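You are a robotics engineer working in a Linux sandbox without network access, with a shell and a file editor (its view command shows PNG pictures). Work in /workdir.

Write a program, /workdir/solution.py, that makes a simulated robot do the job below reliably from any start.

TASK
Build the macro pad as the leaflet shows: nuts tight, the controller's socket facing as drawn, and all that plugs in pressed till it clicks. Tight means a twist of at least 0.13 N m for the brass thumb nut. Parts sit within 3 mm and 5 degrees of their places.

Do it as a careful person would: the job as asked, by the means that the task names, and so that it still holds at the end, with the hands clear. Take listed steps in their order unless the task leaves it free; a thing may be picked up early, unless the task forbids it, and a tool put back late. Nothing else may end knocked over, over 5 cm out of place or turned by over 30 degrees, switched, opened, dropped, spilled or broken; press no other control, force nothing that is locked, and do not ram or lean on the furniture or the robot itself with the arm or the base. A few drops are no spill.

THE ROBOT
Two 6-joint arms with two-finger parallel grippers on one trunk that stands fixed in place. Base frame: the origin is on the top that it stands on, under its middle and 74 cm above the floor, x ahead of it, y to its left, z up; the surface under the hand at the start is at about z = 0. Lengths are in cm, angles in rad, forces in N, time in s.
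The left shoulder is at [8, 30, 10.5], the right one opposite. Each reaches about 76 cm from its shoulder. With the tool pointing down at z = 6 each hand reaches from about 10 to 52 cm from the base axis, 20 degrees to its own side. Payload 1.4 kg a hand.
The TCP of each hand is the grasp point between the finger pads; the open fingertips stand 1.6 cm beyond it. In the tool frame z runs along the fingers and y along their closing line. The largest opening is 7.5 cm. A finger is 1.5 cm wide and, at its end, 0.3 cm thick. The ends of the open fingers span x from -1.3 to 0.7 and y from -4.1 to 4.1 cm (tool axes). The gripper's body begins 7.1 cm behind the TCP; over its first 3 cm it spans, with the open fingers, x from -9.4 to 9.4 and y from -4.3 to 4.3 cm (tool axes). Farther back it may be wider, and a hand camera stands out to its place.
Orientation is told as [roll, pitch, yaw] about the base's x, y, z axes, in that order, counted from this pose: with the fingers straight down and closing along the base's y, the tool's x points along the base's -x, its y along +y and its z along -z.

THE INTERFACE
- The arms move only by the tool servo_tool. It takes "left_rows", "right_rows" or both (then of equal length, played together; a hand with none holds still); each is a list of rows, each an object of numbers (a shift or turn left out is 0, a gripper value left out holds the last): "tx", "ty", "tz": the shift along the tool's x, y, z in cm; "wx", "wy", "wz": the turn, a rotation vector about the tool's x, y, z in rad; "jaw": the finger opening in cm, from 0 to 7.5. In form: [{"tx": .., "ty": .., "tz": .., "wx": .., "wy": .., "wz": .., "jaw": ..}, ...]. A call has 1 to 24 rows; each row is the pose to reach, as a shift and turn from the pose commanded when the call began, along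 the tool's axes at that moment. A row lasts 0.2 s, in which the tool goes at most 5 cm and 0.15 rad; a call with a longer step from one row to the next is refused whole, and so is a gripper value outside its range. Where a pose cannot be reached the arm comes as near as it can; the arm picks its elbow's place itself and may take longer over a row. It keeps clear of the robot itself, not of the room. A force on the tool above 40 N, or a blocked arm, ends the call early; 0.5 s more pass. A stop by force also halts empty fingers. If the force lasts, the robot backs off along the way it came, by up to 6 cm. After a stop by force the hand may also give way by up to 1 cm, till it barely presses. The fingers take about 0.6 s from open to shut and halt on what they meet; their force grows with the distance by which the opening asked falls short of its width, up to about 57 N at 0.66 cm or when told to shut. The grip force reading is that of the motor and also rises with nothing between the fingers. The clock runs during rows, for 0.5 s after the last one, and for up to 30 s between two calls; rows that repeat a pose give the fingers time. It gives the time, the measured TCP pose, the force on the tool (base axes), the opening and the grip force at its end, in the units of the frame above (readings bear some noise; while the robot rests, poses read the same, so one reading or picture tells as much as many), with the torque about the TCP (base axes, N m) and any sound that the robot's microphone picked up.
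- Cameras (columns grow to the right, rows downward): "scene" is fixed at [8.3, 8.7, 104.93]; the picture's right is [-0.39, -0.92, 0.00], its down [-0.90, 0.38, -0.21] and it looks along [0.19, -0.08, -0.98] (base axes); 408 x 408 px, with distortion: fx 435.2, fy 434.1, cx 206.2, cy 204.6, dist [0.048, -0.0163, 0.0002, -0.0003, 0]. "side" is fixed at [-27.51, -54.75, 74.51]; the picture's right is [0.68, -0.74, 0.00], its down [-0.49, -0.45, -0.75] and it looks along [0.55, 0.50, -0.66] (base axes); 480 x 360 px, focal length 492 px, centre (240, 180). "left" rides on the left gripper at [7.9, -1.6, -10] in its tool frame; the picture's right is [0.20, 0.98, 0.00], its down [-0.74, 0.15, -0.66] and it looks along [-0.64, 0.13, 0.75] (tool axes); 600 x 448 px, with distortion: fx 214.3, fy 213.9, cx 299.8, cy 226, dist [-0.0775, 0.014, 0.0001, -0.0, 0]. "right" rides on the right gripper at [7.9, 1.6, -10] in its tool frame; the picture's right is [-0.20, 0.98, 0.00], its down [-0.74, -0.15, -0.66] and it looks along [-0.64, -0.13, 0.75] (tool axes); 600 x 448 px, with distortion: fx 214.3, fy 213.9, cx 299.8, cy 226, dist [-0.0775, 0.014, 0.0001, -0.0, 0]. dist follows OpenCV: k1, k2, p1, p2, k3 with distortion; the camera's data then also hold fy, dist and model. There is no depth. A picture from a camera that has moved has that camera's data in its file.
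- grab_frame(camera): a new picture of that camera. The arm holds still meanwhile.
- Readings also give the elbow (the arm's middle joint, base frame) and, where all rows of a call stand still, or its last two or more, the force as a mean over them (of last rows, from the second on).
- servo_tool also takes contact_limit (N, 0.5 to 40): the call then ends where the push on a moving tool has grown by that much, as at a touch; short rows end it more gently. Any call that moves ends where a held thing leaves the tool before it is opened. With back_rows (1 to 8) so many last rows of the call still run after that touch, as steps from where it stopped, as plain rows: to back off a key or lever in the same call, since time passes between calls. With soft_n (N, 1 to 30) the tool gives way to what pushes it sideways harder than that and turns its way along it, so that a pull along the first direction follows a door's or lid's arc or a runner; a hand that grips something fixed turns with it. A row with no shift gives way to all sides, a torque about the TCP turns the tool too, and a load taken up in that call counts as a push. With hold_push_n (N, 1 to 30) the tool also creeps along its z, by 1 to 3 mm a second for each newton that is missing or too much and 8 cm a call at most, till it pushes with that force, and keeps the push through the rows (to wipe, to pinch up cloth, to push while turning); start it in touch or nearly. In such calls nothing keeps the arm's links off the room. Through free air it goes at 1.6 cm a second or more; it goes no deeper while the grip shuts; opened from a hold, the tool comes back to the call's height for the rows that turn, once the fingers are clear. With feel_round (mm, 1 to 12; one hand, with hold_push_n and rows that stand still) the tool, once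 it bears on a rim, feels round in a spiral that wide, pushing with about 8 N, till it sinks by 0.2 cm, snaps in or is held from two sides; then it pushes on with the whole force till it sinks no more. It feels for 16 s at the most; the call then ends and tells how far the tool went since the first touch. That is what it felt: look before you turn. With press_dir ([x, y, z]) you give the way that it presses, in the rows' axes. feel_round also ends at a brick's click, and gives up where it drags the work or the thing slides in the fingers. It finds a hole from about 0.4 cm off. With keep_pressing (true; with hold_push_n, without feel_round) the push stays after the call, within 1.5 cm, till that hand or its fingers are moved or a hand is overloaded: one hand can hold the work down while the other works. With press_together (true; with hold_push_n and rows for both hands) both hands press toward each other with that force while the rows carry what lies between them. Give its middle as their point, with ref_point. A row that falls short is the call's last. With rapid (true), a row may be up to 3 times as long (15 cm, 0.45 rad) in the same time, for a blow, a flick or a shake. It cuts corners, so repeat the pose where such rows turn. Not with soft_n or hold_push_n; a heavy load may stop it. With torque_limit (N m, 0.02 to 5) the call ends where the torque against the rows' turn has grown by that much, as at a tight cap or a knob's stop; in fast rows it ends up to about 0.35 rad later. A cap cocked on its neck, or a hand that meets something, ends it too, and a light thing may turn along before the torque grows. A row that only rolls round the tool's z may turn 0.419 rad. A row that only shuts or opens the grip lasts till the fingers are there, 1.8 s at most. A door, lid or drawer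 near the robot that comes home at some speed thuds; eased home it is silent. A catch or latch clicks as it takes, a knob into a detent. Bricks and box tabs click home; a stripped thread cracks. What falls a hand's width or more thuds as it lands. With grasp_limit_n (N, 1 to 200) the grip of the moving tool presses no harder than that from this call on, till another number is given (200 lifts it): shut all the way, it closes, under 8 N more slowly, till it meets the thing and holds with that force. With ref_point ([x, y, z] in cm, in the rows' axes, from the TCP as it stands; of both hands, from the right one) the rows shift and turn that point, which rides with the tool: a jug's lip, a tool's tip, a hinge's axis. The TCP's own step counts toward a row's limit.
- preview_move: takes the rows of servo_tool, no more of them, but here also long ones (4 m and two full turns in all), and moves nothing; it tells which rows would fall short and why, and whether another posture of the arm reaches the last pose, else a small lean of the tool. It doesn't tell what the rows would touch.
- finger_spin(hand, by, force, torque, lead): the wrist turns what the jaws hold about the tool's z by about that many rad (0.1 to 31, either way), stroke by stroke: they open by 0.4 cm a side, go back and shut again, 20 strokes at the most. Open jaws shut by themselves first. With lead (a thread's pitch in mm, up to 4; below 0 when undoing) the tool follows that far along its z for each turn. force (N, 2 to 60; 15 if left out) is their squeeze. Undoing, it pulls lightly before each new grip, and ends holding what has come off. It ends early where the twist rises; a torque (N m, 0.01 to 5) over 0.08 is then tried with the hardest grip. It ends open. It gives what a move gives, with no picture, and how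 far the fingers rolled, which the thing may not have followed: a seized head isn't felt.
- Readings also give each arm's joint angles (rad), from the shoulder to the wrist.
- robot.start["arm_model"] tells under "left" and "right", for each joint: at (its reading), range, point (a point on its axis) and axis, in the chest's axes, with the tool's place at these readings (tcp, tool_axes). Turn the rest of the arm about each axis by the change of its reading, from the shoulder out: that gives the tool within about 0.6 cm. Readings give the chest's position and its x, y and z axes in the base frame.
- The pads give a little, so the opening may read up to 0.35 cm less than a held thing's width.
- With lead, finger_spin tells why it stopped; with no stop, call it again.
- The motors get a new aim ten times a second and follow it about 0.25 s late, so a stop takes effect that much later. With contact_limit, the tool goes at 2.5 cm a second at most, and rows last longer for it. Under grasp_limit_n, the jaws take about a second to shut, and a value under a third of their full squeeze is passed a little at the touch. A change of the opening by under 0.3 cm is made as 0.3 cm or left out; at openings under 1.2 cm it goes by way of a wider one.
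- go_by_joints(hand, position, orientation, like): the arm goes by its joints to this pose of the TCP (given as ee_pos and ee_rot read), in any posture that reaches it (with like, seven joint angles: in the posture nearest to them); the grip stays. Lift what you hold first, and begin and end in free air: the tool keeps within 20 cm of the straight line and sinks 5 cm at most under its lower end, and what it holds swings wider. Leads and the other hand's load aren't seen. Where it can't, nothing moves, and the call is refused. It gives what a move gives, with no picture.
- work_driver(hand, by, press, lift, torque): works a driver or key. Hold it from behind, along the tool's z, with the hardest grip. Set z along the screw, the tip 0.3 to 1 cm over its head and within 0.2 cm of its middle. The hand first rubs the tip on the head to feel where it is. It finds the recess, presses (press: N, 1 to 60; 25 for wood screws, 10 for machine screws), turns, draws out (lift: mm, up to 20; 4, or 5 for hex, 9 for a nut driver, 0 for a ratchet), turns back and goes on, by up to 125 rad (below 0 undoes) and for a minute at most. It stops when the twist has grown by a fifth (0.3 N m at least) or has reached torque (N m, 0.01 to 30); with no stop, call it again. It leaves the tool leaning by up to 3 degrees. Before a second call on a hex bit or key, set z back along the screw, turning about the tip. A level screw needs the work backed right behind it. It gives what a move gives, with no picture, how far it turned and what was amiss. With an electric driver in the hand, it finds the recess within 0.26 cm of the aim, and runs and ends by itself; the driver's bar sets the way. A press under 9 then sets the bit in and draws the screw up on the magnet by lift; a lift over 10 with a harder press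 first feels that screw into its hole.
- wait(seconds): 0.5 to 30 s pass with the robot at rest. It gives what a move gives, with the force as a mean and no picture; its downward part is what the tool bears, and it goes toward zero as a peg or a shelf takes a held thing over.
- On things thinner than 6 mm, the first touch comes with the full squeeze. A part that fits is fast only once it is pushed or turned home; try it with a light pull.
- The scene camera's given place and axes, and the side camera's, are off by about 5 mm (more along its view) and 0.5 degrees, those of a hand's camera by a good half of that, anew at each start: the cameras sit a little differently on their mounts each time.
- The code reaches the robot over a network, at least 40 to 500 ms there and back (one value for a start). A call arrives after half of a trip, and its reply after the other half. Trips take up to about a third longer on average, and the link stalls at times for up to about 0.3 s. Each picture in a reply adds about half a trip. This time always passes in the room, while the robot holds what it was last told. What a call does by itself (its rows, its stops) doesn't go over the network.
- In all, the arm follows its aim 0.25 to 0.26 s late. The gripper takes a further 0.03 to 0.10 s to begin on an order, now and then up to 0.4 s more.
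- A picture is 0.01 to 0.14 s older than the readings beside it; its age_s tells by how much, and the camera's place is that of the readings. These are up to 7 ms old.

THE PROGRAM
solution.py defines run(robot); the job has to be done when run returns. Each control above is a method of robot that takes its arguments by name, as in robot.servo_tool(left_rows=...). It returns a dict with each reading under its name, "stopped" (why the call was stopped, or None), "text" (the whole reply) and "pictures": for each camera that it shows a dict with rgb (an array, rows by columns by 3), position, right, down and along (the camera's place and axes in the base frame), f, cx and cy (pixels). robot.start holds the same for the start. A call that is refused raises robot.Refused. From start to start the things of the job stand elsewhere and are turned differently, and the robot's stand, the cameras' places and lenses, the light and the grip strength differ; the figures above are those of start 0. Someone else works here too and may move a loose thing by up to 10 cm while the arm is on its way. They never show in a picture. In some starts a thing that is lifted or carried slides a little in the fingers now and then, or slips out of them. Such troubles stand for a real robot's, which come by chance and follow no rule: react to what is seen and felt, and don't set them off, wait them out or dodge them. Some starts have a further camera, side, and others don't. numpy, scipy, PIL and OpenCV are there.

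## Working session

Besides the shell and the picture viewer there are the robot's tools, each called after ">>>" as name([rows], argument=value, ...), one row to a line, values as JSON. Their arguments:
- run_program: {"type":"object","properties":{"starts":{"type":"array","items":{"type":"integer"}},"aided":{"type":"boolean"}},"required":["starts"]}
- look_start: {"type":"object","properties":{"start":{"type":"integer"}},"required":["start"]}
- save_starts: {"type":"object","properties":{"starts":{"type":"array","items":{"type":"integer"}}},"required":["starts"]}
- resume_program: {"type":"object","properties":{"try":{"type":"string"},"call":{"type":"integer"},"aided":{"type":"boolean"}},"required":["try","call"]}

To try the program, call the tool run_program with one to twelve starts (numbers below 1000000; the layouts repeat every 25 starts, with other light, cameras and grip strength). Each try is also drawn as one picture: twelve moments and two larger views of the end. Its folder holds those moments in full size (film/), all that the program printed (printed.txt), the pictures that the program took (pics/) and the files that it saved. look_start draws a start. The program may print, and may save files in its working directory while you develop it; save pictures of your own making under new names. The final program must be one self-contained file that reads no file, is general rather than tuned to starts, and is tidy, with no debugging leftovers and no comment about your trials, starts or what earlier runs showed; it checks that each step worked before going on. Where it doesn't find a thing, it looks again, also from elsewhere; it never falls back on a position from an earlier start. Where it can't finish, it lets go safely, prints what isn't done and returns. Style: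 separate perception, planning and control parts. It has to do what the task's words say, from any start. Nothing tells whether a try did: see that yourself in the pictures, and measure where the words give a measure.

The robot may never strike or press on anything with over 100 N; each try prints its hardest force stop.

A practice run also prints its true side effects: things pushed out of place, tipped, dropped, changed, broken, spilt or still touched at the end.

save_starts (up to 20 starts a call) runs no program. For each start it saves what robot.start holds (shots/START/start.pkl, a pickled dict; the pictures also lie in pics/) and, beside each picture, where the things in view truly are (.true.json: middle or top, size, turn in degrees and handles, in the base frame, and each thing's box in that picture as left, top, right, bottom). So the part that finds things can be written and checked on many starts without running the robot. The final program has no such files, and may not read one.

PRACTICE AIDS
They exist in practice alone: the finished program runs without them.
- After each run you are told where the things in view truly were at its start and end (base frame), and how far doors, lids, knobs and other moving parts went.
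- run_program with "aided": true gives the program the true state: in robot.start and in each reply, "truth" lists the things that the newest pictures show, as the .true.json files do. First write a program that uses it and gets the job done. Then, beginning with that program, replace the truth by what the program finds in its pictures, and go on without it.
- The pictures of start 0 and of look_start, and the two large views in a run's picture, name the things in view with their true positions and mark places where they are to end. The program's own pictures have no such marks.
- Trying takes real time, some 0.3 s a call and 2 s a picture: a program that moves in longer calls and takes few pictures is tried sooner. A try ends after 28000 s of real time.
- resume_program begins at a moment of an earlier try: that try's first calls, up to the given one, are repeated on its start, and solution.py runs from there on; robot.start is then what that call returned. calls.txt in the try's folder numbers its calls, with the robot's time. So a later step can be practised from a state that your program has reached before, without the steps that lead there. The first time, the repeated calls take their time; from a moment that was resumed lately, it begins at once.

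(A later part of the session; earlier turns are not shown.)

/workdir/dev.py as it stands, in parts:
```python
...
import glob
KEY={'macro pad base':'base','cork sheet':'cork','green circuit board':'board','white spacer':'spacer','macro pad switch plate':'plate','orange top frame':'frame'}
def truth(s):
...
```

```bash
cd /workdir && sed 's/array//g; s/np.float64//g; s/green circuit board/pcb/' runs/019_start12/log.txt | cut -c1-330
```

```text
controller seen 35 40 [ 31.25 -14.97  -0.01] yaw -27.9 lean [-0.03  0.  ]
down stopped=None w=4.85 gf=0.3 F=[-1.1, 0.9, 0.9] t=340.4 [] [-0.04  0.05 -0.24 -0.42 -0.23  0.01]
close look 37 40 [ 0.13 -0.06 -0.    0.01  0.07 -0.41]
grip stopped=None w=3.37 gf=56.2 F=[-0.4, -0.2, -0.3] t=342.2 [] [-0.03  0.02 -0.2  -0.42 -0.01 -0.11]
lifted stopped=None w=3.37 gf=56.4 F=[-0.2, -0.4, -0.6] t=343.4 []
held [ 0.1   0.08 -0.2  -0.41 -0.08 -0.53]
in hand 24 26 [-0.   -0.    0.    0.02 -0.06  0.57]
pad seen 105 137 [ 0.15  0.01 -0.12  0.01 -0.36  0.44]
pad [ 23.38 -21.     2.02] yaw 85.8 lean [ 0.03 -0.13]
in hand 18 26 [-0.03 -0.   -0.01  0.24  0.52 -0.18] in tool [-0.09 -0.1   2.15]
top frame 106 136 [ 0.08  0.   -0.05  0.01 -0.06  0.35]
holes 71 85 [ 0.09  0.07 -0.   -0.    0.04  0.31]
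above [-0.02  0.07  1.07  0.05  0.05  0.1 ] stopped=None w=3.37 gf=56.2 F=[-0.3, -1.0, -0.5] t=350.5 [] [([23.3, -20.9, 2.1], 86.0, 0), ([22.6, -26.9, 3.0], 87.0, 4)] 36
touch [ 0.03  0.03  0.49 -0.01 -0.01  0.1 ] stopped=None w=3.37 gf=55.9 F=[-1.0, 0.0, 0.1] t=351.8 [] [([23.3, -20.9, 2.1], 86.0, 0), ([22.6, -26.9, 2.4], 87.0, 4)] 38
push [ 0.03 -0.02  0.31 -0.23  0.04 -0.13] stopped=None w=3.37 gf=55.9 F=[0.2, 2.2, 16.4] t=353.0 [] [([23.3, -20.9, 2.1], 86.0, 0), ([22.7, -26.9, 2.3], 86.0, 4)] 42
open None stopped=None w=4.37 gf=0.0 F=[0.0, 0.1, 0.1] t=354.6 [] [([23.3, -20.9, 2.1], 86.0, 0), ([22.3, -27.1, 2.3], 86.0, 0)] 47
up None stopped=None w=4.37 gf=0.1 F=[-0.1, 0.1, -0.9] t=355.4 [] [([23.3, -20.9, 2.1], 86.0, 0), ([22.3, -27.1, 2.3], 86.0, 0)] 48
red switch seen 35 40 [  6.75 -16.61  -0.  ] yaw 45.6 lean [-0.02 -0.  ]
down stopped=None w=2.96 gf=0.1 F=[-0.2, -2.3, -0.5] t=363.4 [] [ 0.13  0.03 -0.01 -0.03  0.18 -0.38]
close look 26 40 [ 0.03  0.12 -0.01 -0.01  0.02 -1.36]
grip stopped=None w=1.44 gf=56.0 F=[-0.2, 0.8, 1.1] t=364.6 [] [ 0.1   0.02  0.02  0.08  0.18 -0.1 ]
lifted stopped=None w=1.44 gf=56.2 F=[-0.1, -0.3, -0.6] t=365.8 []
held [ 0.12 -0.1   0.01  0.08  0.16 -1.45]
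in hand 9 15 [-0.05 -0.   -0.   -0.17 -0.03  1.82]
pad seen 91 118 [ 0.   -0.01 -0.05 -0.87 -0.3   0.17]
pad [ 23.37 -20.98   2.01] yaw 85.9 lean [ 0.05 -0.25]
in hand 12 14 [ 0.07  0.    0.02  0.2  -0.19 -0.33] in tool [-0.08  0.1   2.17]
top frame 83 118 [ 0.01 -0.01 -0.03 -0.01 -0.09  0.04]
holes 29 54 [-0.01  0.04 -0.    0.    0.    0.05]
above [ 0.05  0.    1.06 -0.04  0.08  0.22] stopped=None w=1.44 gf=56.3 F=[1.3, 1.5, -0.5] t=372.8 [] [([23.3, -20.9, 2.1], 86.0, 0), ([23.1, -24.3, 3.2], 176.0, 3)] 85
touch [ 0.05 -0.1   0.46 -0.32 -0.05  0.05] stopped=None w=1.44 gf=55.4 F=[0.3, -0.3, 1.5] t=374.0 [] [([23.3, -20.9, 2.1], 86.0, 0), ([23.2, -24.3, 2.6], 175.0, 2)] 87
push [ 0.01 -0.09  0.35 -0.43  0.06 -0.17] stopped=None w=1.44 gf=56.0 F=[-1.2, 2.6, 15.9] t=375.2 [] [([23.3, -20.9, 2.1], 86.0, 0), ([23.2, -24.3, 2.5], 175.0, 2)] 92
open None stopped=None w=2.63 gf=0.0 F=[0.1, 0.5, 0.7] t=376.8 [] [([23.3, -20.9, 2.1], 86.0, 0), ([23.0, -24.2, 2.3], 177.0, 20)] 97
up None stopped=None w=2.63 gf=0.1 F=[-1.2, 0.0, -1.0] t=377.6 [] [([23.3, -20.9, 2.1], 86.0, 0), ([23.0, -24.2, 2.3], 177.0, 20)] 99
red keycap seen 40 40 [ 31.37 -23.38  -0.01] yaw -11.3 lean [ 0.   -0.02]
down stopped=None w=3.26 gf=0.1 F=[0.0, 0.1, -0.2] t=385.2 [] [-0.04 -0.07  0.03 -0.   -0.12  0.14]
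close look 39 40 [0.02 0.02 0.   0.05 0.01 0.53]
grip stopped=None w=1.66 gf=56.4 F=[0.9, 0.4, 0.1] t=386.4 [] [ 0.01 -0.07  0.1  -0.06 -0.12  0.14]
lifted stopped=None w=1.66 gf=56.7 F=[-0.7, 0.1, -1.3] t=387.6 []
held [ 0.03 -0.09  0.1  -0.02 -0.13  0.67]
in hand 15 16 [ 0.01 -0.07 -0.01  0.05 -0.02 -0.35]
pad seen 88 117 [ 0.1   0.07 -0.07 -0.84 -0.34  0.35]
pad [ 23.37 -20.97   2.  ] yaw 85.9 lean [ 0.07 -0.27]
in hand 9 17 [-0.01  0.   -0.01  0.2  -0.03 -0.33] in tool [-0.04  0.02  1.67]
top frame 88 117 [ 0.07  0.07 -0.04 -0.02 -0.1   0.28]
holes 23 56 [ 0.08  0.14 -0.   -0.    0.01 -0.09]
above [-0.03 -0.06  0.71  0.1   0.14  0.15] stopped=None w=1.66 gf=56.1 F=[1.1, 0.0, 0.4] t=393.8 [] [([23.3, -20.9, 2.1], 86.0, 0), ([23.0, -24.3, 3.6], -94.0, 0)] 134
touch [ 0.11 -0.1   0.44 -0.07 -0.03  0.27] stopped=None w=1.66 gf=56.1 F=[-0.9, 1.1, 2.7] t=395.0 [] [([23.3, -20.9, 2.1], 86.0, 0), ([23.0, -24.1, 3.4], -94.0, 0)] 138
push [ 0.12 -0.14  0.32 -0.29 -0.1   0.1 ] stopped=None w=1.66 gf=56.0 F=[-0.6, 2.8, 17.9] t=396.2 [] [([23.3, -20.9, 2.1], 86.0, 0), ([23.1, -24.1, 3.3], -94.0, 0)] 143
open None stopped=None w=2.77 gf=0.0 F=[-0.5, 0.8, 5.9] t=397.2 [] [([23.3, -20.9, 2.1], 86.0, 0), ([23.5, -22.1, 2.6], 163.0, 91)] 149
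up None stopped=None w=2.77 gf=0.0 F=[0.7, 1.0, -0.4] t=398.0 [] [([23.3, -20.9, 2.1], 86.0, 0), ([23.5, -22.1, 2.6], 162.0, 91)] 154
knob seen 40 40 [32.66 -0.81 -0.01] yaw 43.2 lean [ 0.06 -0.04]
down stopped=None w=3.37 gf=0.0 F=[-0.2, 0.5, 1.1] t=405.3 [] [-0.1  -0.01 -0.38 -0.16 -0.38 -0.3 ]
close look 13 40 [-0.01 -0.17  0.    0.   -0.    0.17]
grip stopped=None w=1.85 gf=56.2 F=[0.4, 0.7, 0.9] t=406.5 [] [ 0.01 -0.03 -0.24 -0.16 -0.22 -0.3 ]
lifted stopped=None w=1.85 gf=55.9 F=[-1.3, -1.3, -0.1] t=407.7 []
held [ 0.    0.14 -0.24 -0.16 -0.21 -0.13]
in hand 18 19 [ 0.02  0.17  0.01  0.16 -0.11 -0.18]
pad seen 103 140 [ 0.07  0.05  0.04 -0.19  0.24  0.18]
pad [ 23.36 -20.97   2.  ] yaw 86.0 lean [ 0.07 -0.27]
in hand 7 19 [-0.03 -0.01 -0.    0.06 -0.05  0.03] in tool [-0.01  0.02  2.29]
top frame 100 128 [ 0.04  0.06  0.   -0.01  0.03  0.18]
holes 56 73 [ 0.07  0.13  0.01 -0.01  0.03  0.09]
above [-0.07  0.13  1.22  0.34  0.05 -0.05] stopped=None w=1.85 gf=55.9 F=[-0.6, 0.2, 0.2] t=413.9 [] [([23.3, -20.9, 2.1], 86.0, 0)] 190
touch [ 0.12 -0.06  0.86  0.06 -0.13 -0.1 ] stopped=None w=1.85 gf=56.0 F=[0.5, -0.4, 3.1] t=415.1 [] [([23.3, -20.9, 2.1], 86.0, 0)] 193
push [ 0.05 -0.09  0.05 -0.01  0.03 -0.05] stopped=None w=1.85 gf=55.9 F=[0.8, 1.5, 12.9] t=416.3 [] [([23.3, -20.9, 2.1], 86.0, 0)] 199
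open None stopped=None w=3.03 gf=0.0 F=[-0.3, 0.6, 0.7] t=417.9 [] [([23.3, -20.9, 2.1], 86.0, 0)] 205
up None stopped=None w=3.03 gf=0.1 F=[-0.3, -0.5, -0.8] t=418.7 [] [([23.3, -20.9, 2.1], 86.0, 0)] 207
```

```bash
cd /workdir; wc -l src/*.py harness.py dev.py solution.py; ls runs
```

```text
    9 src/00_head.py
   95 src/10_geometry.py
  161 src/20_kinematics.py
  126 src/25_kit.py
  240 src/30_view.py
  164 src/32_plates.py
  131 src/34_atlas.py
   93 src/40_scene.py
  165 src/50_room.py
   33 src/55_grasps.py
   82 src/60_arm.py
   45 src/70_job.py
   72 harness.py
   56 dev.py
   22 solution.py
 1494 total
003_start0
004_start0
005_start0
006_start0
007_start0
008_start0
008_start4
008_start7
009_start1
009_start10
009_start11
009_start12
009_start13
009_start14
009_start2
009_start3
009_start5
009_start6
009_start8
009_start9
010_start12
011_start10
011_start12
012_start12
013_start12
014_start12
015_start12
016_start12
017_start12
018_start12
019_start12
```

```bash
cd /workdir; cat src/00_head.py src/10_geometry.py src/20_kinematics.py src/25_kit.py
```

```text
"""Builds the macro pad of the leaflet.  Lengths are in cm, angles in rad."""
import functools
import itertools
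import math

import cv2
import numpy as np
from scipy.spatial.transform import Rotation

# ================================================================ geometry

UP = np.array([0.0, 0.0, 1.0])
TOOL_DOWN = np.diag([-1.0, 1.0, -1.0])


def norm(v):
    return math.sqrt(np.dot(v, v))


def cross(a, b):
    return np.array([a[1] * b[2] - a[2] * b[1], a[2] * b[0] - a[0] * b[2], a[0] * b[1] - a[1] * b[0]])


def unit(v):
    return v / np.maximum(np.linalg.norm(v, axis=-1, keepdims=True), 1e-12)


def rotation(vector):
    return cv2.Rodrigues(np.asarray(vector, float))[0]


def turn_vector(matrix):
    return Rotation.from_matrix(matrix[:3, :3]).as_rotvec()


def pose(rot=np.eye(3), shift=(0, 0, 0)):
    out = np.eye(4)
    out[:3, :3], out[:3, 3] = rot, shift
    return out


def shifted(x=0.0, y=0.0, z=0.0):
    return pose(shift=(x, y, z))


def flat_pose(x=0.0, y=0.0, z=0.0, yaw=0.0):
    return pose(rotation(UP * yaw), (x, y, z))


def twisted(twist):
    """The pose given by a shift and a rotation vector."""
    return pose(rotation(twist[3:]), twist[:3])


def twist_of(frame):
    return np.r_[frame[:3, 3], turn_vector(frame)]


def inverse(frame):
    return pose(frame[:3, :3].T, -frame[:3, :3].T @ frame[:3, 3])


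def adjoint(frame):
    """Takes a small motion (shift, turn) from a frame's axes to its parent's."""
    turn, out = frame[:3, :3], np.zeros((6, 6))
    out[:3, :3] = out[3:, 3:] = turn
    out[:3, 3:] = np.cross(frame[:3, 3], turn.T).T
    return out


def carry(frame, points):
    return np.asarray(points, float) @ frame[:3, :3].T + frame[:3, 3]


def yaw_of(frame):
    return math.atan2(frame[1, 0], frame[0, 0])


def tilt_of(frame):
    return math.acos(np.clip(frame[2, 2], -1, 1))


def wrapped(angle, period=2 * math.pi):
    return (angle + period / 2) % period - period / 2


def tool_pose(position, yaw=0.0, pitch=0.0):
    return pose(rotation(UP * yaw) @ rotation([0, pitch, 0]) @ TOOL_DOWN, position)


def hand_yaw(hand):
    return math.atan2(-hand[0, 1], hand[1, 1])


def levelled(frame, height):
    return flat_pose(frame[0, 3], frame[1, 3], height, yaw_of(frame))


def blend(start, end, share):
    """The pose a share of the way from one pose to another."""
    turn = rotation(share * turn_vector(start[:3, :3].T @ end[:3, :3]))
    return pose(start[:3, :3] @ turn, start[:3, 3] + share * (end[:3, 3] - start[:3, 3]))


# ================================================================ arm model

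JOINTS = [0, 1, 3, 4, 5, 6]      # the third of the seven readings is a dummy


def angle_about(axis, start, end):
    start, end = start - axis * (axis @ start), end - axis * (axis @ end)
    return math.atan2(axis @ cross(start, end), start @ end)


class Chain:
    """Forward and inverse kinematics of one arm as its motors tell them."""

    def __init__(self, model, chest):
        self.rest = np.array(model["at"])[JOINTS]
        self.limits = np.array(model["range"])[JOINTS]
        self.axes = unit(np.array(model["axis"])[JOINTS])
        self.points = np.array(model["point"])[JOINTS] + chest
        axes = Rotation.from_matrix(np.array(model["tool_axes"]).T).as_matrix()
        self.tool = pose(axes, np.array(model["tcp"]) + chest)
        self.wrist = self.points[5] + self.axes[5] * (self.axes[5] @ (self.points[4] - self.points[5]))
        self.foot = self.points[0][:2]

    def forward(self, joints):
        """The tool's pose, and each joint's axis and a point on it."""
        frame, axes, points = np.eye(4), [], []
        for axis, point, angle in zip(self.axes, self.points, joints - self.rest):
            axes.append(frame[:3, :3] @ axis)
            points.append(carry(frame, point))
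            turn = rotation(axis * angle)
            frame = frame @ pose(turn, point - turn @ point)
        return frame @ self.tool, np.array(axes), np.array(points)

    def solve(self, target, stretch=False):
        """The elbow-up joint angles for a tool pose, limits aside; if it is too far, None or a stretched arm."""
        swing, hinge, _, _, nod, roll = self.axes
        base, shoulder, elbow, knuckle = self.points[:4]
        motion = target @ inverse(self.tool)
        wrist = carry(motion, self.wrist)
        q1 = angle_about(swing, self.wrist - base, wrist - base)
        back = rotation(-q1 * swing)
        wrist, turn = base + back @ (wrist - base), back @ motion[:3, :3]
        side = hinge @ cross(nod, roll)
        q5 = (math.asin(np.clip(hinge @ turn @ roll, -1, 1)) - math.asin(hinge @ roll)) * np.sign(side)
        pitch = angle_about(hinge, rotation(q5 * nod) @ roll, turn @ roll)
        q6 = angle_about(roll, nod, rotation(-q5 * nod) @ rotation(-pitch * hinge) @ turn @ nod)
        span = wrist + rotation(pitch * hinge) @ (knuckle - self.wrist) - shoulder
        upper, fore = elbow - shoulder, knuckle - elbow
        cosine = (span @ span - upper @ upper - fore @ fore) / (2 * norm(upper) * norm(fore))
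        if abs(cosine) > 1 and not stretch:
            return None
        q3 = math.acos(np.clip(cosine, -1, 1)) - angle_about(hinge, upper, fore)
        q2 = angle_about(hinge, upper + rotation(q3 * hinge) @ fore, span)
        joints = self.rest + [q1, q2, q3, pitch - q2 - q3, q5, q6]
        joints[[0, 5]] = wrapped(joints[[0, 5]])
        return joints

    def slack(self, joints):
        """How far each joint is from the nearer end of its range."""
        return np.minimum(joints - self.limits[:, 0], self.limits[:, 1] - joints)


class Body:
    """Where a hand and its camera truly are: the motors' readings with the errors found in pictures.

    The errors are, six numbers each: the readings' origin, the joints' zeros, the joints' sag and
    the camera's mount.
    """

    SPREAD = np.r_[[1.5] * 3, [0.02] * 3, [0.02] * 3, 0.06, 0.04, 0.05, [0.005] * 6, [0.05] * 3, [0.005] * 3]
    MASSES = (1.0, 1.0, 0.5, 0.9)     # upper arm, forearm, wrist, hand (kg, roughly)

    def __init__(self, side, start):
        self.side = side
        self.chain = Chain(start["arm_model"][side], np.array(start["chest position"]))
        picture = start["pictures"][side]
        axes = Rotation.from_matrix(np.c_[picture["right"], picture["down"], picture["along"]])
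        self.mount = inverse(read_pose(start, side)) @ pose(axes.as_matrix(), picture["position"])
        self.errors = np.zeros(len(self.SPREAD))

    def loads(self, joints):
        """The weight's torque on each joint (N m)."""
        tool, axes, points = self.chain.forward(joints)
        middles = [(points[1] + points[2]) / 2, (points[2] + points[3]) / 2, points[4], carry(tool, [-3, 0, -10])]
        torques = np.zeros(6)
        for last, middle, mass in zip((1, 2, 4, 5), middles, self.MASSES):
            torques[:last + 1] += (np.cross(middle - points, -UP * mass * 0.098) * axes).sum(1)[:last + 1]
        return torques

    def _origin(self):
        foot = shifted(*self.chain.foot)
        return foot @ twisted(self.errors[:6]) @ inverse(foot)

    def camera_in_hand(self):
        return twisted(self.errors[18:]) @ self.mount

    def joints(self, reading):
        """The true joint angles at a reading of the tool's pose."""
        joints = self.chain.solve(self._origin() @ reading, stretch=True)
        return joints + self.errors[6:12] + self.errors[12:18] * self.loads(joints)

    def hand(self, reading):
        """The hand's true pose at a reading of the tool's pose."""
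        return self.chain.forward(self.joints(reading))[0]

    def reading_for(self, hand):
        """What the tool's pose reads when the hand has this true pose."""
        joints = self.chain.solve(hand, stretch=True) - self.errors[6:12]
        unloaded = joints - self.errors[12:18] * self.loads(joints)
        unloaded = joints - self.errors[12:18] * self.loads(unloaded)
        return inverse(self._origin()) @ self.chain.forward(unloaded)[0]

    def slack(self, joints):
        """How far each joint is from the nearer end of its range, truly or by its reading."""
        return np.minimum(self.chain.slack(joints), self.chain.slack(joints - self.errors[6:12]))

    def posture(self, hand, least_slack=0.04):
        """The true joint angles for a pose of the hand; None if it is out of reach."""
        joints = self.chain.solve(hand)
        return joints if joints is not None and self.slack(joints).min() > least_slack else None

    def leaning(self, hand, most=0.9):
        """The pose with the fingers leant outward as little as is needed to reach it; None if that won't do."""
        outward = unit(hand[:2, 3] - self.chain.foot)
        for lean in np.arange(0, most + 0.01, 0.05):
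            leant = pose(rotation(lean * np.array([outward[1], -outward[0], 0])) @ hand[:3, :3], hand[:3, 3])
            if self.posture(leant, 0.02) is not None:
                return leant
        return None

    def arm_balls(self, joints):
        """Balls (x, y, z, radius) that fill the arm from its foot to its forearm."""
        _, _, points = self.chain.forward(joints)
        foot = np.r_[self.chain.foot, 3.0]
        links = ((foot, points[1], 3, 4.4), (points[1], points[2], 8, 3.8), (points[2], points[3], 8, 3.8))
        return np.array([np.r_[a + (b - a) * share, radius] for a, b, count, radius in links
                         for share in np.linspace(0, 1, count)])

    def hand_balls(self, joints):
        """Balls that fill the wrist, the gripper's body and the camera."""
        tool, _, points = self.chain.forward(joints)
        lens = self.mount[:3, 3]
        local = [(x, y, -8.7, 2.0) for x in (-7.6, -4.4, -1.2) for y in (-3, 0, 3)] + [(-4.4, 0, z, 3.6) for z in (-12, -16)]
        local += [(*(lens + [0.3, 0, -0.8]), 2.0), (4, lens[1], -12.5, 1.6), (1, lens[1], -14, 1.6)]
        local = np.array(local, float)
        local[:, :3] = carry(tool, local[:, :3])
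        return np.vstack([local, np.r_[points[4], 4.2], np.r_[points[3], 4.2], np.r_[(points[3] + points[4]) / 2, 4.2]])

    def error_twists(self, reading):
        """How each error moves the camera: one column each, a shift at the origin and a turn."""
        joints = self.joints(reading)
        tool, axes, points = self.chain.forward(joints)
        hinges = np.vstack([np.cross(points, axes).T, axes.T])
        return np.hstack([adjoint(shifted(*self.chain.foot)), hinges, hinges * self.loads(joints), adjoint(tool)])


def read_pose(reply, side):
    turn = Rotation.from_euler("xyz", reply[side + "_ee_rot"]).as_matrix()
    return pose(turn @ TOOL_DOWN, reply[side + "_ee_pos"])


# ================================================================ the kit, as the leaflet draws it

# The pad's axes: u runs from the controller to the knob, the USB socket faces +v, z is up.
HALF_LENGTH, HALF_WIDTH = 10.0, 2.8
POST_U, POST_TOP = 8.8, 3.2
STICK_TOP = 1.2
CONTROLLER_U, KNOB_U = -5.8, 5.4
KEY_U = {"red": -3.25, "yellow": -1.35, "green": 0.55, "blue": 2.45}

# Colours, as ranges of brightness, warmth and greenness (see tones).
SHADES = {
    "grey": ((-1.0, 0.45), (0.11, 0.24), (-0.05, 0.03)),
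    "white": ((0.05, 1.2), (0.14, 0.33), (-0.04, 0.04)),
    "cork": ((-0.6, 0.4), (0.62, 0.95), (0.0, 0.11)),
    "orange": ((-0.6, 0.4), (1.0, 1.9), (-0.1, 0.14)),
    "board": ((-1.3, 0.4), (-0.3, 0.25), (0.17, 1.0)),
    "black": ((-3.0, -0.85), (-0.2, 0.35), (-0.12, 0.1)),
    "neutral": ((-3.0, 2.0), (0.12, 0.3), (-0.13, 0.04)),
    "glare": ((0.6, 2.0), (0.15, 1.2), (-0.05, 0.3)),
    "red": ((-1.3, 0.8), (0.55, 1.7), (-0.7, -0.15)),
    "yellow": ((-1.2, 0.9), (0.6, 1.7), (0.15, 0.6)),
    "green": ((-1.4, 0.6), (-0.15, 0.25), (0.22, 0.8)),
    "blue": ((-1.4, 0.5), (-1.3, -0.25), (-0.16, 0.08)),
    "purple": ((-1.5, 0.3), (-0.2, 0.17), (-0.6, -0.13)),
}


def rim_samples(u, v, half_u, half_v, corner, inward=False):
    """Points (u, v) along a rounded rectangle, each with the direction that leads off the plate."""
    rows = []
    for quarter in range(4):
        angle = quarter * math.pi / 2
        out, along = np.array([math.cos(angle), math.sin(angle)]), np.array([-math.sin(angle), math.cos(angle)])
        deep, long = (half_u, half_v) if quarter % 2 == 0 else (half_v, half_u)
        straight = long - max(corner, 0.25)
        if straight > 0.1:
            rows += [np.r_[out * deep + along * t, out] for t in np.linspace(-straight, straight, int(5 * straight) + 2)]
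        for turn in (0.39, 1.18) if corner > 0.2 else ():
            slant = out * math.cos(turn) + along * math.sin(turn)
            rows.append(np.r_[out * (deep - corner) + along * (long - corner) + slant * corner, slant])
    return (np.array(rows) + [u, v, 0, 0]) * ([1, 1, -1, -1] if inward else 1)


class Plate:
    """A layer of the pad.  Its frame's origin is the middle of its top."""

    def __init__(self, name, shade, thickness, windows=(), marks=(), two_way=True, holed=True):
        self.name, self.shades, self.thickness, self.two_way = name, (shade,), thickness, two_way
        self.windows = list(windows)      # u, half length, half width
        self.marks = list(marks)          # the same, for things that stand on it
        rims = [rim_samples(0, 0, HALF_LENGTH, HALF_WIDTH, 0.6)]
        rims += [rim_samples(u, 0, half_u, half_v, 0, True) for u, half_u, half_v in windows]
        rims += [rim_samples(u, 0, 0.3, 0.3, 0.3, True) for u in (-POST_U, POST_U) if holed]
        samples = np.vstack(rims)
        self.points, self.normals = (np.c_[samples[:, i:i + 2], np.zeros(len(samples))] for i in (0, 2))
        self.vague = 1.0 + (np.abs(np.abs(samples[:, 0]) - POST_U) + np.abs(samples[:, 1]) < 0.5)

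    def outline(self, seen, rough):
        """Points on the rims; for each, the way off the plate in the picture, its flank's width and its vagueness."""
        pixels = seen(self.points)
        along = unit(seen(self.points + 0.02 * np.cross(UP, self.normals)) - pixels)
        across = np.c_[-along[:, 1], along[:, 0]]
        outward = ((seen(self.points + 0.02 * self.normals) - pixels) * across).sum(1) / 0.02
        across *= np.sign(outward)[:, None]
        flank = np.maximum(((seen(self.points - UP * self.thickness) - pixels) * across).sum(1), 0)
        points = self.points - np.outer(flank > 0, UP) * self.thickness * (1.0 if rough else 0.5)
        return [values[np.abs(outward) > 2.5] for values in (points, across, flank, self.vague)]

    def covers(self, u, v):
        """Whether the plate's top is at these places."""
        inside = (np.abs(u) < HALF_LENGTH) & (np.abs(v) < HALF_WIDTH)
        for middle, half_u, half_v in self.windows + self.marks:
            inside &= (np.abs(u - middle) > half_u) | (np.abs(v) > half_v)
        return inside


BASE = Plate("base", "grey", 0.89, holed=False)
CORK = Plate("cork sheet", "cork", 0.2)
BOARD = Plate("circuit board", "board", 0.16, marks=[(CONTROLLER_U, 0.85, 1.6), (KNOB_U, 0.6, 0.6)], two_way=False)
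SPACER = Plate("spacer", "white", 0.2, [(0, 7.15, 2.0)])
SWITCH_PLATE = Plate("switch plate", "white", 0.3, [(CONTROLLER_U, 1.0, 1.8), (KNOB_U, 0.75, 0.75)]
                     + [(u, 0.7, 0.7) for u in KEY_U.values()], two_way=False)
TOP_FRAME = Plate("top frame", "orange", 0.3, [(0, 7.15, 2.0)])
LAYERS = (BASE, CORK, BOARD, SPACER, SWITCH_PLATE, TOP_FRAME)
HALF_TURN = flat_pose(yaw=math.pi)




def slab(half_u, half_v, *heights, middle=(0, 0)):
    return np.array([(middle[0] + a * half_u, middle[1] + b * half_v, z) for z in heights for a in (-1, 1) for b in (-1, 1)])


def disc(radius, *heights):
    return np.array([(radius * math.cos(a), radius * math.sin(a), z) for z in heights
                     for a in np.linspace(0, 2 * math.pi, 24, endpoint=False)])


class Part:
    """A small part.  Its frame's origin is the middle of its foot; its axes are the pad's once it is in place."""

    def __init__(self, name, shades, corners, period):
        self.name, self.shades, self.period = name, shades, period
        self.corners = np.vstack(corners)

    def outline(self, seen, rough):
        """The same as a plate's, along the part's silhouette."""
        pixels = seen(self.corners)
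        loop = cv2.convexHull(pixels.astype(np.float32), returnPoints=False)[:, 0]
        loop = np.r_[loop, loop[0]]
        edges = np.diff(pixels[loop], axis=0)
        arc = np.r_[0, np.cumsum(np.linalg.norm(edges, axis=1))]
        places = (np.arange(40) + 0.5) * arc[-1] / 40
        points = np.stack([np.interp(places, arc, values) for values in self.corners[loop].T], 1)
        along = unit(edges)[np.clip(np.searchsorted(arc, places) - 1, 0, len(edges) - 1)]
        return points, np.c_[along[:, 1], -along[:, 0]], np.zeros(40), np.ones(40)


NUT = Part("nut", ("yellow", "glare"), [disc(0.87, 0.3, 1.23), disc(0.8, 1.3)], 0)
KNOB = Part("knob", ("black", "neutral"), [disc(1.0, 0, 1.48), disc(0.9, 1.58)], 0)
CONTROLLER = Part("controller", ("blue",), [slab(0.9, 1.7, 0.6, 0.72)], 2 * math.pi)
DISPLAY = Part("display", ("purple", "neutral"), [slab(0.72, 1.48, 0.57, 0.72), slab(0.62, 1.3, 0.98)], math.pi)
SWITCHES = {colour: Part(colour + " switch", (colour,), [slab(0.775, 0.775, 0.47, 0.57), slab(0.71, 0.71, 0.92),
                                                         slab(0.59, 0.59, 1.12)], math.pi / 2) for colour in KEY_U}
CAPS = {colour: Part(colour + " keycap", (colour,), [slab(0.875, 0.875, 0), slab(0.835, 0.835, 0.5),
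                                                     slab(0.655, 0.655, 1.08)], math.pi / 2) for colour in KEY_U}
```

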